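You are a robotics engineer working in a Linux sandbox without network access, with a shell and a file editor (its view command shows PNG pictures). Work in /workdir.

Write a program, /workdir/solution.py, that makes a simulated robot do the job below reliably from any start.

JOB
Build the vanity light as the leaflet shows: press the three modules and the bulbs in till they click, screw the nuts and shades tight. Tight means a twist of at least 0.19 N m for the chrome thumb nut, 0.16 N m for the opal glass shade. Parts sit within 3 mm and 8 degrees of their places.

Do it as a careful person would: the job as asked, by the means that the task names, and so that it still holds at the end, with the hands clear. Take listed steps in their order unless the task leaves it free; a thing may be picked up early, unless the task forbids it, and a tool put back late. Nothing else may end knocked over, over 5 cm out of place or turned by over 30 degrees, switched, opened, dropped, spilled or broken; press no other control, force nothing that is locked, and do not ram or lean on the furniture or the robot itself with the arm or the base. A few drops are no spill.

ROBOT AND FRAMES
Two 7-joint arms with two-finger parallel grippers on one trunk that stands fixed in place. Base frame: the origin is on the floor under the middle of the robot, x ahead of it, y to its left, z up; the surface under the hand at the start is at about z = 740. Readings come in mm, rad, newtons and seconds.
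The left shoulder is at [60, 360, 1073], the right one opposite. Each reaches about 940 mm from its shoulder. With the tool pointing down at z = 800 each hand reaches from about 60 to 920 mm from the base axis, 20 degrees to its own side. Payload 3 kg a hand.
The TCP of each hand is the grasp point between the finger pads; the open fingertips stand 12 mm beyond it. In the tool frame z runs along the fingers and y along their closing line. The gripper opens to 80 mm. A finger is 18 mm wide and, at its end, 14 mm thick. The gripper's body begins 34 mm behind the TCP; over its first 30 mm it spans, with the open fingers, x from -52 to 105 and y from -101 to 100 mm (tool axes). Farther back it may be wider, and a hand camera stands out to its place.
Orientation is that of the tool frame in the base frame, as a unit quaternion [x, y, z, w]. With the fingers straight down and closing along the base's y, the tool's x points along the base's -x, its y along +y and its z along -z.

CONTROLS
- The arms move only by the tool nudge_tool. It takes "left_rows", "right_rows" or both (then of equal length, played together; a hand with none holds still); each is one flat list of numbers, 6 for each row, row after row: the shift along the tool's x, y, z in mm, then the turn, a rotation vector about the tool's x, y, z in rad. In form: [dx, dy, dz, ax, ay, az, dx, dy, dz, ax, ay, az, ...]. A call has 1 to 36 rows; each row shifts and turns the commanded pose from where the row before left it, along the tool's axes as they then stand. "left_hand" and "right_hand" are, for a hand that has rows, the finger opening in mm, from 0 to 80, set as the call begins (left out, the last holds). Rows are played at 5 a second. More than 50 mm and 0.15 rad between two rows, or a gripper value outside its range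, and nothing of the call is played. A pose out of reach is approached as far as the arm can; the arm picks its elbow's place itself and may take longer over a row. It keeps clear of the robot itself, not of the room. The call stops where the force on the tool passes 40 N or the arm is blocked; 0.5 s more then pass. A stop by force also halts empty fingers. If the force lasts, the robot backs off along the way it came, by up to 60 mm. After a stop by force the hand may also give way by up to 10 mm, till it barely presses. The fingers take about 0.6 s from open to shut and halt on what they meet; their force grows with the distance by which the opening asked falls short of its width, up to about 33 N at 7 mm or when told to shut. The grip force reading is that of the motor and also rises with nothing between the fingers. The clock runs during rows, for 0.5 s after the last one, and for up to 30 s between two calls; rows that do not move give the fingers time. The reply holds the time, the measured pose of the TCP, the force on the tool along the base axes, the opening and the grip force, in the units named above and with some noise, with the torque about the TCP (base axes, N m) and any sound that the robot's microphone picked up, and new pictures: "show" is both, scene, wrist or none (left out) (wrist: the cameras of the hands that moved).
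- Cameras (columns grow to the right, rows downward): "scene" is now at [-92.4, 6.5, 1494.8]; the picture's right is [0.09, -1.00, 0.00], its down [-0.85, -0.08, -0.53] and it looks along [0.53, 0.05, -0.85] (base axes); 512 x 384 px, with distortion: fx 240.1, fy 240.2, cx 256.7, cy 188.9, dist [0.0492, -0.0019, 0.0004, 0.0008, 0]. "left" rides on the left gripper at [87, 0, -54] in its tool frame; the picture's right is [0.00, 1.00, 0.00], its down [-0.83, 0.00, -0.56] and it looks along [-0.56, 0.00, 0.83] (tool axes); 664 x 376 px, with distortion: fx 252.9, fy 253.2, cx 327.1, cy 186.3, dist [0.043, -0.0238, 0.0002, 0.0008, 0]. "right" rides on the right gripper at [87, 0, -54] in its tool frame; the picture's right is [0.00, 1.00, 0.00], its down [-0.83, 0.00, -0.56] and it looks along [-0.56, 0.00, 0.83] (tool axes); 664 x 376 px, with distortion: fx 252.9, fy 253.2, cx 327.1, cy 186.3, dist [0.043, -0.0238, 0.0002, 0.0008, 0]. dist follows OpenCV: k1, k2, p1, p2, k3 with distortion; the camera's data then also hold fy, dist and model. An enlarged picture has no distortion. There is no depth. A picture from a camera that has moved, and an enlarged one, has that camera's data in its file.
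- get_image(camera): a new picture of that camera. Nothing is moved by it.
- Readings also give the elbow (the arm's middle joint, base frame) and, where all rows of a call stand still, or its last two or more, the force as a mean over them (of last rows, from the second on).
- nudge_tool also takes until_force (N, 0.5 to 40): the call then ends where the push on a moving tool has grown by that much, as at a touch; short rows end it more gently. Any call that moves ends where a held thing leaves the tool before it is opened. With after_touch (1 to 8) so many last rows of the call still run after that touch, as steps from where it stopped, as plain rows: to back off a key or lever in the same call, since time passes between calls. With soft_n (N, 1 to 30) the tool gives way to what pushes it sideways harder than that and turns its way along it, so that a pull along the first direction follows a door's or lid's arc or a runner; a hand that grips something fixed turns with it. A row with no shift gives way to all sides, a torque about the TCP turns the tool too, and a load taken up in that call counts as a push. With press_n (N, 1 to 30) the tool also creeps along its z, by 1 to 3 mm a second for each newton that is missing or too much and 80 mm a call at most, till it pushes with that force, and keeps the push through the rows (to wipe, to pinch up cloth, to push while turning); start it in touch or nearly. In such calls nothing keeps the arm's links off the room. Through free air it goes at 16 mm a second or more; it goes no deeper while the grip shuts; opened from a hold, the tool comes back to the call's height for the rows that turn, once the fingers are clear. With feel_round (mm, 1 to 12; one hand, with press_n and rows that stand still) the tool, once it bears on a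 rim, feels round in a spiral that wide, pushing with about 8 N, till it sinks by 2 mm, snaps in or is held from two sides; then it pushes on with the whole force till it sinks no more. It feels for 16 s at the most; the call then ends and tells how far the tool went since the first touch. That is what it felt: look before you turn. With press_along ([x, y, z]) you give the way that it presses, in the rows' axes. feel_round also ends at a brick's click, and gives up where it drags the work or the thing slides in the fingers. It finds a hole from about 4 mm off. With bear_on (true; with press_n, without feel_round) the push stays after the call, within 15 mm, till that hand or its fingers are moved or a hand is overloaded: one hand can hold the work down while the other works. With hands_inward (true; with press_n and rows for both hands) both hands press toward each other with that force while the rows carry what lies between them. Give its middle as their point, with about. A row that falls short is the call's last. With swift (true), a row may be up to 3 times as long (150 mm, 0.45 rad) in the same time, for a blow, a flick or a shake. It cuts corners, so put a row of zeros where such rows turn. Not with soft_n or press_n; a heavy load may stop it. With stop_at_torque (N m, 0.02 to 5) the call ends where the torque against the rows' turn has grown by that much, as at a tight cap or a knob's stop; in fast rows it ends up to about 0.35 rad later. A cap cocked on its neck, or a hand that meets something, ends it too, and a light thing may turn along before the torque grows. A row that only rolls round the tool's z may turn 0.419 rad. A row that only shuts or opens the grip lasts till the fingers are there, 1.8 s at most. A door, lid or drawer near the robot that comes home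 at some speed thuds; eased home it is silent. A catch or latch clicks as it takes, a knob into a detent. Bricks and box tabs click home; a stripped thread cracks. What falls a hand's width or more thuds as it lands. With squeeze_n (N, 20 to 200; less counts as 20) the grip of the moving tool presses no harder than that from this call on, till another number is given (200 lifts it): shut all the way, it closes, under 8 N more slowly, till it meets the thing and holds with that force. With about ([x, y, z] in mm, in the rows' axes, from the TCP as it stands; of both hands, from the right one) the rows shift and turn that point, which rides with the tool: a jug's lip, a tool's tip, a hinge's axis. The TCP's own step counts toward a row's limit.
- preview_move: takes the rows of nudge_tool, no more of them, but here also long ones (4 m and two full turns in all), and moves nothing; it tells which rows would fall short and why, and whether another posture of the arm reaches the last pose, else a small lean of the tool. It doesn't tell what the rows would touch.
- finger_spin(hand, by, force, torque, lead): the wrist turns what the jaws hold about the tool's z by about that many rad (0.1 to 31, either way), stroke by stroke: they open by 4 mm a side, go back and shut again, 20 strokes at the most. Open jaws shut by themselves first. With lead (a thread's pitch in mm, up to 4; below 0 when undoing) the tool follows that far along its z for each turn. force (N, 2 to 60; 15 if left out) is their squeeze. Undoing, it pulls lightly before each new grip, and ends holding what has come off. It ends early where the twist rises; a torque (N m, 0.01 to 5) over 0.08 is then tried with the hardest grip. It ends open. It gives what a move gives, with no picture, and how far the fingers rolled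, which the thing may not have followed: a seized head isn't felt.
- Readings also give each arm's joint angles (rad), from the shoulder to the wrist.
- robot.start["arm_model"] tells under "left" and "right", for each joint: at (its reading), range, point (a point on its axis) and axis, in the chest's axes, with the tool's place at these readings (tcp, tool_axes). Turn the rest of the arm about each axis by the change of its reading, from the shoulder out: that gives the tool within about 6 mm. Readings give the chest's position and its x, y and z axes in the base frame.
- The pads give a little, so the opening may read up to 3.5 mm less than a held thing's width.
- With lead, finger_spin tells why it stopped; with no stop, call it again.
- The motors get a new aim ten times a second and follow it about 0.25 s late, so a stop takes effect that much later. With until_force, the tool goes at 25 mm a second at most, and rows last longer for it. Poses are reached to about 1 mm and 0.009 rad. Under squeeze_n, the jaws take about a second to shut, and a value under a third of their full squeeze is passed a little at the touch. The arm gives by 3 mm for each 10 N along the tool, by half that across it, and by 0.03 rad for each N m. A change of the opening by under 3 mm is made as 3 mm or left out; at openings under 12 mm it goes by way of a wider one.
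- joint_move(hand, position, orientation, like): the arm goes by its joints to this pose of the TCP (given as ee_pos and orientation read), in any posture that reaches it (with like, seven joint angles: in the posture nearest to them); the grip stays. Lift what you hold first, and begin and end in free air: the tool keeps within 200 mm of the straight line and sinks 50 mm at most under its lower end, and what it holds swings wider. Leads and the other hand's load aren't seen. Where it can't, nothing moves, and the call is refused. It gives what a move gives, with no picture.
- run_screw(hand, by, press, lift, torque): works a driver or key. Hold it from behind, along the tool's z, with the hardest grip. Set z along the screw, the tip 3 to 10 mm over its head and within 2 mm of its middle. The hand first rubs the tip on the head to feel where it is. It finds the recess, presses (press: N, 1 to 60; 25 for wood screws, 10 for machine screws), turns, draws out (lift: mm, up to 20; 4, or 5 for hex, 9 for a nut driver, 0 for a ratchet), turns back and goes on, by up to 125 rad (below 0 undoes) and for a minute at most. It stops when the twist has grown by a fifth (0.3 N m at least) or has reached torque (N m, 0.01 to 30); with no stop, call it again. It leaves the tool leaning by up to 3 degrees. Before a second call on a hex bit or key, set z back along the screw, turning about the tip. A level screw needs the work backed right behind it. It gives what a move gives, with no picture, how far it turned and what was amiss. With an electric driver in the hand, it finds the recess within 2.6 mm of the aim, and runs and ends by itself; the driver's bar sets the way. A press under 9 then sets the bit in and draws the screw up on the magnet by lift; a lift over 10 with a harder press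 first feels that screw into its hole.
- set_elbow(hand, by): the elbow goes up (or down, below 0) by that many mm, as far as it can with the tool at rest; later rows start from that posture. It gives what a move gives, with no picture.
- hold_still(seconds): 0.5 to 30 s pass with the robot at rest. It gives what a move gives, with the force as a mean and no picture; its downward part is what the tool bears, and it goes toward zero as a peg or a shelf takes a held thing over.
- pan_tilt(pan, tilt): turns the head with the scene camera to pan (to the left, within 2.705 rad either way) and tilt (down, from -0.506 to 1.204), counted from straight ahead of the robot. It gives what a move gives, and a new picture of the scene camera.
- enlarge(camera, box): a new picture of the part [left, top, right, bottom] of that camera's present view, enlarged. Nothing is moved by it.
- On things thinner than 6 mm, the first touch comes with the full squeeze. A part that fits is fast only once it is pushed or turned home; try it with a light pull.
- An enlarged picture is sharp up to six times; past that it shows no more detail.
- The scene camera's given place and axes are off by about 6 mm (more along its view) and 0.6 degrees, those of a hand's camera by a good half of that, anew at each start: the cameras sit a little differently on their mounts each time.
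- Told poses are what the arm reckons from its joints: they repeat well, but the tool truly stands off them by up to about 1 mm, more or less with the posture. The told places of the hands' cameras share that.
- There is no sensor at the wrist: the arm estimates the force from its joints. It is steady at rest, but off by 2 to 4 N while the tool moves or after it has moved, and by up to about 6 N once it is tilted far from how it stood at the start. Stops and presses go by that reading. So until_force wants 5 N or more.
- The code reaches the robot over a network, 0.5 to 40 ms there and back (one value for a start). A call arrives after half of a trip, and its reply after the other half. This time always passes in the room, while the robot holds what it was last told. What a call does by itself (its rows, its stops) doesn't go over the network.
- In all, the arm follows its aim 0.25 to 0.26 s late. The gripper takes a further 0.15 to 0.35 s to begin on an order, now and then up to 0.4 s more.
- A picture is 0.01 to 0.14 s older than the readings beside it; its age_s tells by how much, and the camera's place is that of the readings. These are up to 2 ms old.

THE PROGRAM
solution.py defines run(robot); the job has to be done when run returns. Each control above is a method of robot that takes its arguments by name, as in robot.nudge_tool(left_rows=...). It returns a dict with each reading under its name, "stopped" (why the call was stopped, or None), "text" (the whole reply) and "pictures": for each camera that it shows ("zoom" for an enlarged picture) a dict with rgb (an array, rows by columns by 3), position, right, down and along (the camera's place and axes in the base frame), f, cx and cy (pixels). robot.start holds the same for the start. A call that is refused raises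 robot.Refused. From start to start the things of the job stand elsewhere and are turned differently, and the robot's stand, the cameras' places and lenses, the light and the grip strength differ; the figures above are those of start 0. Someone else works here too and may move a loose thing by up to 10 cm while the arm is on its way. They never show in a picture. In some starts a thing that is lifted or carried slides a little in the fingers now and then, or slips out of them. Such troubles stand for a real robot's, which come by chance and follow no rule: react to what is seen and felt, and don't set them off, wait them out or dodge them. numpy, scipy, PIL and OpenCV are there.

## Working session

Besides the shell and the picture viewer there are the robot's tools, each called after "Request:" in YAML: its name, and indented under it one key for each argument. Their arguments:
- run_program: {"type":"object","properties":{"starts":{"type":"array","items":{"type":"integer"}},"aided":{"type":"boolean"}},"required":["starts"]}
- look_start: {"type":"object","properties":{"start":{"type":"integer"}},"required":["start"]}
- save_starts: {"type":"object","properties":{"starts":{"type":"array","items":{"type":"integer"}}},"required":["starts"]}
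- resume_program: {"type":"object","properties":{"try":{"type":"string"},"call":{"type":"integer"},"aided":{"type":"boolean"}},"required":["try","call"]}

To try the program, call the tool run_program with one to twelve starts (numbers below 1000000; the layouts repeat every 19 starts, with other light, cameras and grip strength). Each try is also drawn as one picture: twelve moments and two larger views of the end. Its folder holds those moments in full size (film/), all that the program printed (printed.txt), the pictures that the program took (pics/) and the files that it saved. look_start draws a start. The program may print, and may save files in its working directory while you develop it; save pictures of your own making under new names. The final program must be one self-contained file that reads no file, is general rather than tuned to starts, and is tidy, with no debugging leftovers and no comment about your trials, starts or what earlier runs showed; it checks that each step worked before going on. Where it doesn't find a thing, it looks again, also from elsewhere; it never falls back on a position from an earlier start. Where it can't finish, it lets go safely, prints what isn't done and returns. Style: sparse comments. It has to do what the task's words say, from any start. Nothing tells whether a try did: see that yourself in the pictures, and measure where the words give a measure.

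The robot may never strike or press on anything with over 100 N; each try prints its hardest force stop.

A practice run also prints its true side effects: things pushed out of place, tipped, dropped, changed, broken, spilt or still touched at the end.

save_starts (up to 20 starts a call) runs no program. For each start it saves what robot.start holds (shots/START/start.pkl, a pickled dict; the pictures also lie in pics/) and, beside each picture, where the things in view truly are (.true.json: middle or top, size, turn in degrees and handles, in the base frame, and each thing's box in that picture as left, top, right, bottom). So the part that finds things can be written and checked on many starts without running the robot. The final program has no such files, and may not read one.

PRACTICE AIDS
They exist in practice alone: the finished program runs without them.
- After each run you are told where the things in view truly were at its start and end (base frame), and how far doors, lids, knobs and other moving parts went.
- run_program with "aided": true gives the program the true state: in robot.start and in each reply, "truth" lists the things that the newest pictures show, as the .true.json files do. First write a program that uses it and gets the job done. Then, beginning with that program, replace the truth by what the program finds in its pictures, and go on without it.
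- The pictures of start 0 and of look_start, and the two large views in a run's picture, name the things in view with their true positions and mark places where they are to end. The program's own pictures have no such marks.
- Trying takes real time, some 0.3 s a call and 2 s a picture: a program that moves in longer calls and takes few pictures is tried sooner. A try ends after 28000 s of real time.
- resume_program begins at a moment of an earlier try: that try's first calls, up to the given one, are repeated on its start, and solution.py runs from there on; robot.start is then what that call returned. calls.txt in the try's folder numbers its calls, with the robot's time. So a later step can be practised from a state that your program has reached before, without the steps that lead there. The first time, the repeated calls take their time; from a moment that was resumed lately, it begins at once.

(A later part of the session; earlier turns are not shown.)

```bash
cd /workdir; ls; ls dev; cat dev/p0_head.py; cat dev/p1_vision.py
```

```text
dev
pics
runs
shots
solution.py
start0
c1.py
data.py
e1.py
e10.py
e2.py
e3.py
e4.py
e5.py
e6.py
e7.py
e8.py
e9.py
left_cal0.npy
lib0.py
lib1.py
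lib2.py
m1.py
m2.py
mont.py
mounts.pkl
p0_head.py
p1_vision.py
right_cal0.npy
show.py
t1.py
t2.py
t3.py
t4.py
t5.py
v0.py
vis.py
"""Builds the vanity light: modules, cover, thumb nuts, seal rings, bulbs, shades.

Lengths are in mm and angles in degrees, in the robot's base frame.
"""
import math
from dataclasses import dataclass, replace

import cv2
import numpy as np
from scipy.optimize import least_squares
from scipy.spatial.transform import Rotation

TABLE = 740.0
UP = np.array([0.0, 0.0, 1.0])


def turn(vector):
    return Rotation.from_rotvec(np.radians(vector)).as_matrix()


def heading(yaw):
    return np.array([math.cos(math.radians(yaw)), math.sin(math.radians(yaw)), 0.0])


def bearing(vector):
    return math.degrees(math.atan2(vector[1], vector[0]))


def wrap(angle, period=360.0):
    return (angle + period / 2) % period - period / 2


def span(a, b):
    return math.hypot(a[0] - b[0], a[1] - b[1])


def at_height(point, z):
    return np.array([point[0], point[1], z], float)


def ramp(value, low, high):
    return np.clip((value - low) / (high - low), 0, 1)


# ---------------------------------------------------------------- shapes

def block(xs, ys, zs):
    return np.array([(x, y, z) for x in xs for y in ys for z in zs], float)


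def box(length, width, height):
    return block((-length / 2, length / 2), (-width / 2, width / 2), (-height / 2, height / 2))


def lathe(*profile, axis=2):
    """Points on a body of revolution, from (place along the axis, radius) pairs."""
    a = np.linspace(0, 2 * np.pi, 36, endpoint=False)
    rings = [np.c_[r * np.cos(a), r * np.sin(a), np.full(a.size, h)] for h, r in profile]
    return np.roll(np.vstack(rings), axis - 2, axis=1)


@dataclass(frozen=True)
class Form:
    """One way in which a part rests on the table, with its x along its length."""
    kind: str
    rest: str
    size: tuple
    colour: str
    pieces: tuple
    period: float = 180.0
    lift: float = 0.0


MODULES = {"dimmer": (44, 30, 20), "fuse": (34, 16, 20), "terminal": (30, 24, 18)}
MODULE_PLACES = {"dimmer": 42.0, "fuse": -42.0, "terminal": -108.0}
STUDS = (-75.0, 75.0)
SOCKETS = (-150.0, 0.0, 150.0)
SOCKET_TOP = TABLE + 57
COVER_TOP = TABLE + 36

BULB = (lathe((-27.2, 2.5), (-24.3, 6.9), (-22, 7.85), (7, 7.85), axis=0),
        lathe((6.6, 8.45), (18.3, 8.45), axis=0),
        block((18, 27.2), (-2.3, 2.3), (-6.6, 6.6)))
GLASS = ((-42.5, 27), (31, 27), (37.5, 24.3))
COLLAR = ((37, 19.5), (42.5, 19.5))


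def lid(length, width, height):
    return box(length, width, height)[1::2]


def module_forms(kind, colour, shape):
    length, width, height = MODULES[kind]
    sizes = {"flat": (length, width, height), "side": (length, height, width),
             "end": (width, height, length)}
    return [Form(kind, rest, size, colour, (shape(*size),)) for rest, size in sizes.items()]


FORMS = {
    "base": [Form("base", "flat", (440, 70, 6), "white", (box(440, 70, 6),))],
    "cover": [Form("cover", "flat", (420, 56, 30), "grey", (lid(420, 56, 30),))],
    "shade": [Form("shade", "side", (85, 54, 54), "pale", (lathe(*GLASS, axis=0), lathe(*COLLAR, axis=0)), 360),
              Form("shade", "flat", (54, 54, 85), "pale",
                   (lathe(*[(-h, r) for h, r in GLASS]),), 0)],
    "bulb": [Form("bulb", "side", (54, 16.6, 16.6), "bulb", BULB, 360)],
    "ring": [Form("ring", "flat", (44, 44, 8), "black", (lathe((-4, 22), (4, 22)),), 0, 9)],
    "terminal": module_forms("terminal", "blue", box),
    "fuse": module_forms("fuse", "red", box),
    "dimmer": module_forms("dimmer", "grey", lid),
    "nut": [Form("nut", "flat", (26, 26, 16), "grey", (lathe((5, 11), (7, 8)),), 0)],
}
COUNTS = {"shade": 3, "bulb": 3, "ring": 3, "nut": 2}


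@dataclass
class Thing:
    form: Form
    pos: np.ndarray
    yaw: float
    score: float = 0.0

    @property
    def kind(self):
        return self.form.kind

    def point(self, along, z):
        return at_height(self.pos + along * heading(self.yaw), z)

    def covers(self, point, margin=0.0):
        local = np.abs((np.asarray(point) - self.pos) @ turn([0, 0, self.yaw]))
        return bool(np.all(local[:2] < np.array(self.form.size[:2]) / 2 + margin))


# ---------------------------------------------------------------- pictures

CELL = 2.0
CORNER = np.array([100.0, -800.0])
GRID = (500, 800)


def cell_of(points):
    return (np.asarray(points)[..., :2] - CORNER) / CELL


def cell_place(i, j, z):
    return np.array([CORNER[0] + i * CELL, CORNER[1] + j * CELL, z])


def sample(image, pixels):
    uv = np.asarray(pixels, np.float32).reshape(-1, pixels.shape[-2], 2)
    return cv2.remap(image, uv, None, cv2.INTER_LINEAR).reshape(pixels.shape[:-1])


def hull(pixels):
    return cv2.convexHull(np.asarray(pixels, np.float32))


class View:
    """A picture with its camera, and its colours taken relative to the green table."""

    def __init__(self, picture, mount, green=None):
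        u, _, vt = np.linalg.svd(np.c_[picture["right"], picture["down"], picture["along"]])
        self.told = np.array(picture["position"], float), u @ vt
        self.f = float(picture["f"])
        self.centre = np.array([picture["cx"], picture["cy"]], float)
        self.remount(mount)
        rgb = cv2.GaussianBlur(picture["rgb"].astype(np.float32), (0, 0), 0.7)
        r, g, b = np.moveaxis(np.log(rgb + 4), 2, 0)
        tones = np.dstack([r - g, b - g, g])
        if green is None:
            table = (tones[..., 0] < -0.15) & (tones[..., 1] < -0.05) & (tones[..., 1] > -0.5)
        else:
            table = np.abs(tones[..., :2] - green[:2]).max(2) < 0.09
        self.green = np.median(tones[table], 0) if table.mean() > 0.05 or green is None else green
        self.red, self.blue, self.light = np.moveaxis(tones - self.green, 2, 0)
        self.valid = np.zeros(g.shape, np.float32)
        self.valid[2:-2, 2:-2] = 1
        self.maps = {}

    def remount(self, mount):
        position, axes = self.told
        self.eye = position + axes @ mount[:3]
        self.axes = axes @ turn(mount[3:])

    def pixel(self, points):
        d = (points - self.eye) @ self.axes
        return d[..., :2] / np.maximum(d[..., 2:], 1) * self.f + self.centre

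    def ground(self, pixels, z):
        xy = (np.asarray(pixels, float) - self.centre) / self.f
        rays = xy @ self.axes[:, :2].T + self.axes[:, 2]
        return self.eye + rays * (z - self.eye[2]) / np.minimum(rays[..., 2:], -0.05)

    def scale(self, point):
        return self.f / max((point - self.eye) @ self.axes[:, 2], 1)

    def fill(self, image, points, value):
        polygon = hull(np.clip(self.pixel(points), -5000, 5000))
        cv2.fillConvexPoly(image, polygon.round().astype(np.int32), value)

    def hide(self, points):
        self.fill(self.valid, points, 0)

    def map(self, name):
        """How well each pixel fits a colour, from 0 to 1."""
        if name not in self.maps:
            self.maps[name] = self.paint(name).astype(np.float32)
        return self.maps[name]

    def paint(self, name):
        r, b, light = self.red, self.blue, self.light
        if name == "table":
            return ramp(np.hypot(r, b), 0.24, 0.08)
        if name == "grey":
            return ramp(r, 0.08, 0.27) * ramp(r, 0.62, 0.48) * ramp(b, -0.15, -0.03) * ramp(b, 0.45, 0.32)
        if name == "white":
            return self.map("grey") * ramp(light, -0.3, 0.0)
        if name == "bright":
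            return self.map("grey") * ramp(light, -0.4, 0.8)
        if name == "pale":
            return ramp(r, 0.05, 0.2) * ramp(r, 0.62, 0.48) * ramp(b, -0.2, -0.08) * ramp(b, 0.45, 0.32)
        if name == "yellow":
            return ramp(b, -0.12, -0.3) * ramp(r, 0.78, 0.66) * ramp(r, 0.2, 0.3) * ramp(light, -0.3, -0.05)
        if name == "bulb":
            return ramp(r, 0.07, 0.25) * ramp(r, 0.7, 0.58) * ramp(b, 0.45, 0.32) * ramp(light, -0.6, -0.3)
        if name == "black":
            return np.maximum(self.map("grey") * ramp(light, -0.05, -0.35), ramp(light, -0.85, -1.2))
        if name == "red":
            return ramp(r, 0.3, 0.75) * ramp(b + 0.2 * r, 0.0, 0.12) * ramp(light, 0.1, -0.2)
        return ramp(b - r, 0.12, 0.4)

    def flat(self, image, z):
        """The image as it falls on the plane at height z, on the map's grid."""
        h, w = image.shape
        pixels = np.float32([(0, 0), (w, 0), (w, h / 2), (0, h / 2)])
        places = self.ground(pixels, z)
        warp = cv2.getPerspectiveTransform(pixels, np.float32(cell_of(places)[:, ::-1]))
        blur = 0.35 * CELL * self.scale(places.mean(0))
        return cv2.warpPerspective(cv2.GaussianBlur(image, (0, 0), blur), warp, GRID[::-1])


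def outline(view, pieces, rotation, origin, spacing):
    """Points on the silhouette of a union of convex pieces, with their normals in the picture."""
    pixels = [view.pixel(piece @ rotation.T + origin).astype(np.float32) for piece in pieces]
    orders = [cv2.convexHull(p, returnPoints=False).ravel() for p in pixels]
    points, normals = [], []
    for k, (piece, uv, order) in enumerate(zip(pieces, pixels, orders)):
        a, b = piece[order], piece[np.roll(order, -1)]
        edges = uv[np.roll(order, -1)] - uv[order]
        lengths = np.linalg.norm(edges, axis=1) + 1e-6
        ends = np.cumsum(lengths)
        steps = np.arange(spacing / 2, ends[-1], max(spacing, ends[-1] / 400))
        e = np.searchsorted(ends, steps)
        share = ((ends[e] - steps) / lengths[e])[:, None]
        on = a[e] * share + b[e] * (1 - share)
        normal = np.c_[edges[e, 1], -edges[e, 0]] / lengths[e, None]
        free = np.ones(len(on), bool)
        for m, other in enumerate(pixels):
            if m != k:
                probes = view.pixel(on @ rotation.T + origin) + normal
                polygon = other[orders[m]]
                free &= [cv2.pointPolygonTest(polygon, (float(u), float(v)), False) < 0 for u, v in probes]
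        points.append(on[free])
        normals.append(normal[free])
    return np.vstack(points), np.vstack(normals)


def fit(view, shapes, place, guess, bands, slack=10.0):
    """Moves silhouettes onto the edges of their colours.

    shapes are (colour, pieces) pairs; place(parameters) gives their rotation and origin.
    Returns the parameters and, for each shape, the shares of its edge that fit and that show.
    """
    x = np.array(guess, float)
    prior = np.diag(0.3 / np.broadcast_to(slack, x.shape))
    for band in bands:
        rotation, origin = place(x)
        rows, misses, shares = [], [], []
        for colour, pieces in shapes:
            scale = view.scale(pieces[0].mean(0) @ rotation.T + origin)
            reach = max(band * scale, 2.0)
            points, normals = outline(view, pieces, rotation, origin, max(2.0, scale))
            uv = view.pixel(points @ rotation.T + origin)
            probes = uv[:, None] + normals[:, None] * np.linspace(-reach, reach, 16)[:, None]
            seen = sample(view.valid, probes).min(1) > 0.5
            profile = sample(view.map(colour), probes)
            inside, outside = profile[:, :8].max(1), profile[:, 8:].min(1)
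            contrast = np.clip(inside - outside, 0, 1) * seen
            profile[:, :8] = np.maximum.accumulate(profile[:, 7::-1], 1)[:, ::-1]
            profile[:, 8:] = np.minimum.accumulate(profile[:, 8:], 1)
            level = (profile - outside[:, None]) / np.maximum(inside - outside, 0.05)[:, None]
            miss = (2 * np.clip(level, 0, 1).mean(1) - 1) * reach * 16 / 15 / scale
            weight = contrast ** 2 / np.sqrt(1 + (3 * miss * scale / reach) ** 2)
            slopes = []
            for step in np.eye(x.size) * 0.1:
                moved, shifted = place(x + step)
                slopes.append(((view.pixel(points @ moved.T + shifted) - uv) * normals).sum(1) / 0.1 / scale)
            rows.append(np.array(slopes).T * weight[:, None])
            misses.append(miss * weight)
            good = contrast * ramp(np.abs(miss) * scale / reach, 0.8, 0.3)
            shares.append((good.sum() / max(seen.sum(), 1), seen.mean()))
        x += np.linalg.lstsq(np.vstack(rows + [prior]),
                             np.concatenate(misses + [prior @ (guess - x)]), rcond=None)[0]
    return x, np.array(shares)


def share_inside(view, colour, pieces, rotation, origin, but=()):
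    mask = np.zeros(view.valid.shape, np.uint8)
    for group, value in ((pieces, 1), (but, 0)):
        for piece in group:
            view.fill(mask, piece @ rotation.T + origin, value)
    inside = (mask > 0) & (view.valid > 0)
    return float(view.map(colour)[inside].mean()) if inside.any() else 0.0


def resting(z):
    return lambda x: (turn([0, 0, x[2]]), np.array([x[0], x[1], z]))


def settle(view, form, pos, yaw, bands=(8, 6, 5, 3, 3, 2, 1.5, 1.2)):
    """Fits a form that rests near pos and judges how well the picture bears it out."""
    z = TABLE + form.lift + form.size[2] / 2
    x, shares = fit(view, [(form.colour, form.pieces)], resting(z), [pos[0], pos[1], yaw], bands, (10, 10, 30))
    rotation, origin = resting(z)(x)
    points, normals = outline(view, form.pieces, rotation, origin, 2.0)
    around = view.pixel(points @ rotation.T + origin) + normals * 5 * view.scale(origin)
    on_table = sample(view.map("table"), around).sum() / max(sample(view.valid, around).sum(), 1)

    def inside(colour, *pieces):
        return share_inside(view, colour, pieces, rotation, origin)

    if form.kind == "base":
        filled = inside("white", block((-215, -180), (-30, 30), (3,)), block((180, 215), (-30, 30), (3,)))
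        filled *= ramp(inside("white", block((-170, 170), (-15, 15), (3,))), 0.6, 0.4)
    elif form.kind == "ring":
        filled = ramp(inside("black", *form.pieces), 0.4, 0.6) * ramp(inside("black", lathe((0, 8))), 0.85, 0.6)
    elif form.kind == "bulb":
        filled = inside("bulb", *form.pieces)
        filled *= ramp(inside("yellow", BULB[0]) - inside("yellow", BULB[1]), 0.0, 0.12)
    elif form.kind == "shade" and form.rest == "side":
        glass = form.pieces[0] * (0.96, 0.9, 0.9)
        blotches = share_inside(view, "table", [glass], rotation, origin, [form.pieces[1] * (1, 1.15, 1.15)])
        filled = inside("pale", glass) * (0.5 + 0.5 * ramp(blotches, 0.03, 0.005))
    elif form.kind == "dimmer":
        filled = inside("grey", *form.pieces) * ramp(inside("black", *form.pieces), 0.25, 0.55)
    elif form.kind == "nut":
        filled = inside("grey", *form.pieces) * ramp(inside("black", *form.pieces), 0.8, 0.5)
    else:
        filled = ramp(inside(form.colour, *form.pieces), 0.3, 0.8)
    whole = ramp(shares[0, 1], *((0.3, 0.8) if form.size[0] > 200 else (0.55, 0.95)))
    return Thing(form, origin, wrap(x[2]), float(shares[0, 0] * filled * whole * ramp(on_table, 0.15, 0.4)))


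def stencil(form, yaw):
    """The cells that a form fills, and those around it."""
    length, width = np.array(form.size[:2]) * (0.85 if form.kind in ("nut", "bulb") else 1)
    n = int(math.hypot(length, width) / 2 / CELL) + 7
    i, j = np.mgrid[-n:n + 1, -n:n + 1] * CELL
    c, s, _ = heading(yaw)
    u, v = np.abs(i * c + j * s), np.abs(j * c - i * s)
    out = np.maximum(u - length / 2, v - width / 2) if form.period else np.hypot(u, v) - length / 2
    inner, outer = out < -1, (out > 3) & (out < 11)
    if form.kind in ("base", "ring"):
        hole = (u < 172) & (v < 22) if form.kind == "base" else np.hypot(u, v) < 12
        inner, outer = inner & ~hole, outer | hole
    return [np.float32(m / m.sum()) for m in (inner, outer)]


def detect(view, kind):
    """Things of one kind that the view shows, best first."""
    forms = FORMS[kind]
    first = forms[0]
    z = TABLE + first.lift + first.size[2] * (1 if kind in ("cover", "base", "nut", "dimmer") else 0.5)
    valid = view.flat(view.valid, z)
    colour = view.flat(view.map(first.colour) * view.valid, z)
    if colour.sum() < 20:
        return []
    j0, i0, w, h = cv2.boundingRect(np.uint8(valid > 0.5))
    valid, colour = valid[i0:i0 + h, j0:j0 + w], colour[i0:i0 + h, j0:j0 + w]
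    yaws = np.arange(0, 180, 3 if first.size[0] > 200 else 20) if first.period else [0]
    scores = []
    for yaw in yaws:
        (inner, seen), (outer, around) = [
            [cv2.filter2D(image, -1, k, borderType=cv2.BORDER_CONSTANT) for image in (colour, valid)]
            for k in stencil(first, yaw)]
        scores.append(inner / np.maximum(seen, 0.8) - outer / np.maximum(around, 0.3))
    best, which = np.max(scores, 0), np.argmax(scores, 0)
    found = []
    for _ in range(2 * COUNTS.get(kind, 1) + 2):
        i, j = np.unravel_index(best.argmax(), best.shape)
        if best[i, j] < 0.25:
            break
        cv2.circle(best, (int(j), int(i)), int(max(first.size[0] * 0.6, 22) / CELL), 0, -1)
        pos, yaw = cell_place(i0 + i, j0 + j, z), yaws[which[i, j]]
        tries = [settle(view, form, pos, yaw + extra) for form in forms
                 for extra in ((0,) if not form.period or form.size[0] > 200 else
                               (0, 180) if form.period == 360 else (0, 45, 90, 135))]
        thing = max(tries, key=lambda t: t.score)
        if thing.score > 0.35 and all(span(thing.pos, t.pos) > 12 for t in found):
            found.append(thing)
    return sorted(found, key=lambda t: -t.score)


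def find_disc(view, guess, reach=9.0):
    """The white top of the socket near guess, or None."""
    disc = lathe((0, 11.5))
    steps = np.arange(-reach, reach + 0.1, 1.5)
    centres = guess + block(steps, steps, (0,))
    inner, outer = (view.pixel(centres[:, None] + disc * k) for k in (0.85, 1.12))
    white = view.map("bright") * view.valid
    start = centres[np.argmax((sample(white, inner) - sample(white, outer) * 1.0).mean(1))]
    x, shares = fit(view, [("bright", (disc,))], lambda x: (np.eye(3), at_height(x, guess[2])),
                    start[:2], (2, 1.5, 1, 0.8))
    return at_height(x, guess[2]) if shares[0, 0] > 0.25 and shares[0, 1] > 0.7 else None


def calibrate(views, base):
    """The camera's true seat on the hand, from the socket tops seen in several views."""
    x = np.r_[np.zeros(6), base.pos[:2], base.yaw, 0]

    def socket(x, along):
        return at_height(x[6:8], SOCKET_TOP + x[9]) + along * heading(x[8])

    def misses(x, sights):
        out = [x[:3] / 30, x[3:6] / 3, [x[9] / 3]]
        for view in views:
            view.remount(x[:6])
        for view, along, pixel in sights:
            out.append((view.ground(pixel, SOCKET_TOP + x[9]) - socket(x, along))[:2])
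        return np.concatenate(out)

    for reach in (15, 4.5, 3):
        discs = [(view, along, find_disc(view, socket(x, along), reach)) for view in views for along in SOCKETS]
        sights = [(view, along, view.pixel(disc)) for view, along, disc in discs if disc is not None]
        x = least_squares(misses, x, args=(sights,), loss="soft_l1", f_scale=0.3).x
        errors = np.linalg.norm(misses(x, sights)[7:].reshape(-1, 2), axis=1)
    return x, errors, sights
```

```bash
cd /workdir/dev; cat lib2.py; cat c1.py; cat vis.py; cat data.py
```

```text
import numpy as np, cv2, math, pickle
from scipy.spatial.transform import Rotation as Rot
np.set_printoptions(precision=2,suppress=True,linewidth=150)
rad=math.radians
def rv(v): return Rot.from_rotvec(v).as_matrix()
def logr(R): return Rot.from_matrix(R).as_rotvec()
def frame(yaw,tilt=0.): return rv([0,0,rad(yaw)])@np.diag([-1.,1,-1])@rv([0,-rad(tilt),0])
CAM=np.array([87,0,-54.])
class Arm:
    def __init__(s,robot,h):
        s.r=robot; s.h=h; s.last=dict(robot.start); s.sync(); s.yaw=0.; s.tilt=0.
    def pose(s): return np.array(s.last[s.h+"_ee_pos"],float), Rot.from_quat(s.last[s.h+"_orientation"]).as_matrix()
    def sync(s): s.p,s.R=s.pose()
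    def go(s,p,yaw,tilt=0.,**kw):
        p=np.array(p,float)
        n=max(2,math.ceil(np.linalg.norm(p-s.p)/44),math.ceil(rad(math.hypot(yaw-s.yaw,tilt-s.tilt))/0.13))
        rows=[]; q,Q=s.p,s.R
        for t in np.linspace(0,1,n+1)[1:]:
            a=s.p+t*(p-s.p); A=frame(s.yaw+t*(yaw-s.yaw),s.tilt+t*(tilt-s.tilt))
            rows.append(np.r_[Q.T@(a-q),logr(Q.T@A)]); q,Q=a,A
        rows.append(np.zeros(6))
        while rows:
            r=s.r.nudge_tool(**{s.h+"_rows":[float(x) for r in rows[:36] for x in r]},**kw); rows=rows[36:]
            if r["stopped"]: break
        s.last.update(r); s.sync(); s.yaw,s.tilt=yaw,tilt
        if np.linalg.norm(s.p-p)>4 or r["stopped"]: print(s.h,"MISS",p,yaw,tilt,s.p,r["stopped"],[v for k,v in r.items() if "reach" in k])
    def zoom(s,P,z):
        d=s.R.T@(np.array(P)-s.p)-CAM
        k=d@[-.563,0,.8266]; u=327+253*d[1]/k; v=186+253*(d@[-.8266,0,-.563])/k
        w,h=332/z,188/z
        u=np.clip(u,w,664-w); v=np.clip(v,h,376-h)
        r=s.r.enlarge(camera=s.h,box=[float(x) for x in (u-w,v-h,u+w,v+h)]); q=dict(r["pictures"]["zoom"])
        q["pose"]=s.pose(); q["hand"]=s.h; q["truth"]=r.get("truth"); q["keys"]=list(r); q["q"]=s.last[s.h+"_joint angles"]
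        return q
def run(robot):
    A={h:Arm(robot,h) for h in ("left","right")}; D={"arm_model":robot.start["arm_model"]}
    T={}
    def note(q):
        for t in (q["truth"]["things"] if isinstance(q["truth"],dict) else q["truth"]): T[t["name"],tuple(t["centre"])]=t
        return q
    note(robot.start)
    def station(a,x,y):
        R=frame(0,-10); a.go(np.array([x,y,1140])-R@CAM,0,-10)
        return note(a.zoom([x+100,y,740],1.4))
    L,Rr=A["left"],A["right"]
    D["survey"]=[station(L,590,320),station(L,310,320)]
    L.go([300,520,1050],0)
    D["survey"]+=[station(Rr,310,-370),station(Rr,590,-370),station(Rr,590,-10),station(Rr,310,-10)]
    things=list(T.values()); D["things"]=things
    b=[t for t in things if "base" in t["name"]][0]; B=np.r_[b["centre"][:2],797.]
    D["cal"]={}; D["close"]=[]
    for h,sg in (("right",-1),("left",1)):
        a=A[h]; D["cal"][h]=[]
        for yaw,z,zoom in ((0,930,1.3),(0,835,1.3),(-sg*90,875,1.5),(-sg*170,835,1.3),(-sg*170,930,1.3)):
            a.go([B[0],B[1],z],yaw); D["cal"][h].append(a.zoom(B,zoom))
        a.go([a.p[0],a.p[1],900],0)
        mine=[t for t in things if (t["centre"][1]>-20)==(h=="left") and "base" not in t["name"]]
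        while mine:
            t=min(mine,key=lambda t:np.linalg.norm(np.array(t["centre"])-a.p)); mine.remove(t); P=np.array(t["centre"],float)
            if "cover" in t["name"]:
                a.go([P[0],P[1],950],0); q=a.zoom(P,1.1)
            else:
                a.go([min(P[0],770),P[1],890],0); q=a.zoom(P,1.9)
            q["thing"]=t; D["close"].append(q)
            if "fuse" in t["name"]:
                for k in (0,1):
                    yaw=(t["yaw"]+90+180*k+100)%360-100
                    a.go([P[0],P[1],840],yaw); q=a.zoom(P,4); q["thing"]=t; q["side"]=k; D["close"].append(q)
                a.go([P[0],P[1],890],0)
            if "bulb" in t["name"]:
                q=a.zoom(P,5.5); q["thing"]=t; q["fine"]=1; D["close"].append(q)
        a.go([300,sg*520,1050],0)
    
    pickle.dump(D,open("data.pkl","wb"))
exec(open('/workdir/dev/p0_head.py').read()+open('/workdir/dev/p1_vision.py').read())
from data import *
from show import sheet
np.set_printoptions(precision=2,suppress=True,linewidth=170)
def fingers(v,q,gap=80):
    p,R=q['pose']
    for s in (-1,1):
        pts=np.vstack([block((-11,11),(s*(gap/2-2),s*(gap/2+17)),(13.5,-8)),block((-15,15),(s*gap/2,s*(gap/2+32)),(-34,))])
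        v.hide(pts@R.T+p)
def mk(q,mount=np.zeros(6)):
    v=View(q,mount); fingers(v,q); return v
def draw(img,v,t,col=(255,0,255)):
    R=turn([0,0,t.yaw]); pts,_=outline(v,t.form.pieces,R,t.pos,3.)
    for u in v.pixel(pts@R.T+t.pos).round().astype(int):
        if 0<=u[0]<img.shape[1] and 0<=u[1]<img.shape[0]: img[u[1],u[0]]=col
    u=v.pixel(t.pos).astype(int); cv2.putText(img,f"{t.kind[:3]} {t.form.rest[0]} {t.score:.2f}",(int(u[0])-20,int(u[1])-14),0,0.4,(255,255,0),1)
NAME={'base':'base','cover':'cover','ring':'ring','module':'dimmer','carrier':'fuse','block':'terminal','nut':'nut','bulb':'bulb','shade':'shade'}
def kind(t): return NAME.get(t['name'].split()[-1])
import pickle,glob,re
def load(s):
    f=sorted(glob.glob(f'/workdir/runs/*_start{s}/data.pkl'))[-1]
    return pickle.load(open(f,'rb'))
STARTS=[21,24,25,26,27,28,29,30,31,32,33,34]
```

```bash
cd /workdir/dev; cat t1.py; cat t2.py; cat t5.py; cat show.py; ls /workdir/runs; ls /workdir/shots/0; cat /workdir/shots/0/*scene*.true.json | head -c 5000
```

```text
from vis import *
import sys,time
s=int(sys.argv[1]); D=load(s); ims=[]
for q in D['survey']:
    v=mk(q); img=q['rgb'].copy()
    for k in FORMS:
        t0=time.time(); f=detect(v,k); 
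        for t in f: draw(img,v,t)
        if q is D['survey'][5]: print(k,round(time.time()-t0,2))
    ims.append(img)
sheet(ims,2,'/tmp/a.png')
from vis import *
import pickle
M={}
for s in STARTS:
    D=load(s); b=[t for t in D['things'] if kind(t)=='base'][0]
    base=Thing(FORMS['base'][0],np.r_[b['centre'][:2],743.],b['yaw']+180)
    for h in ('left','right'):
        vs=[mk(q) for q in D['cal'][h]]
        x,e,si=calibrate(vs,base); M[s,h]=x
        x2,e2,_=calibrate([mk(q) for k,q in enumerate(D['cal'][h]) if k!=2],base)
        print(s,h[0],x[:6],x[6:]-np.r_[base.pos[:2],base.yaw,0],[sum(v is w for w,_,_ in si) for v in vs],'err',np.median(e).round(2),e.max().round(2),'d',np.abs(x2-x)[:3].max().round(2))
pickle.dump(M,open('mounts.pkl','wb'))
from vis import *
import pickle
M=pickle.load(open('mounts.pkl','rb'))
def print_on(view, centre, across, up):
    u, v = np.meshgrid(np.linspace(-0.8, 0.8, 60), np.linspace(-0.6, 0.6, 24))
    uv = view.pixel(centre + u[..., None] * across + v[..., None] * up)
    light = sample(view.light, uv)
    return np.percentile(light, 95) - np.percentile(light, 35), sample(view.valid,uv).mean()
for s in STARTS:
    D=load(s); o=[]
    for q in D['close']:
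        th=q['thing']; k=kind(th); P=np.array(th['centre'],float)
        if k not in MODULES or span(q['pose'][0],P)>50: continue
        v=mk(q,M[s,q['hand']][:6]); f=[t for t in detect(v,k) if span(t.pos,P)<25]
        if not f: o.append('miss'); continue
        t=f[0]; L,W,H=t.form.size
        if 'side' in q:
            n=heading(t.yaw+90); n*=np.sign(n@(v.eye-t.pos))
            o.append(f"side{q['side']} {t.form.rest} {t.score:.2f}: {print_on(v,t.pos+n*W/2,heading(t.yaw)*L/2,UP*H/2)[0]:.2f}")
        else: o.append(f"{k} top {print_on(v,t.pos+UP*H/2,heading(t.yaw)*L/2,heading(t.yaw+90)*W/2)[0]:.2f}")
    print(s,' | '.join(sorted(o)))
import numpy as np, cv2
def sheet(ims,cols,path,scale=1.0):
    h=max(i.shape[0] for i in ims); w=max(i.shape[1] for i in ims)
    rows=-(-len(ims)//cols); S=np.zeros((rows*h,cols*w,3),np.uint8)
    for k,i in enumerate(ims):
        if i.ndim==2: i=np.dstack([i]*3)
        S[k//cols*h:k//cols*h+i.shape[0],k%cols*w:k%cols*w+i.shape[1]]=np.clip(i,0,255)
    if scale!=1: S=cv2.resize(S,None,fx=scale,fy=scale,interpolation=cv2.INTER_AREA)
    cv2.imwrite(path,S[:,:,::-1])
002_start1
003_start0
004_start0
005_start0
006_start0
007_start0
008_start0
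009_start0
010_start0
011_start0
012_start0
013_start20
013_start21
013_start22
013_start23
014_start21
014_start24
014_start25
014_start26
014_start27
014_start28
014_start29
014_start30
014_start31
014_start32
014_start33
014_start34
015_start0
pics
start.pklcat: '/workdir/shots/0/*scene*.true.json': No such file or directory
```

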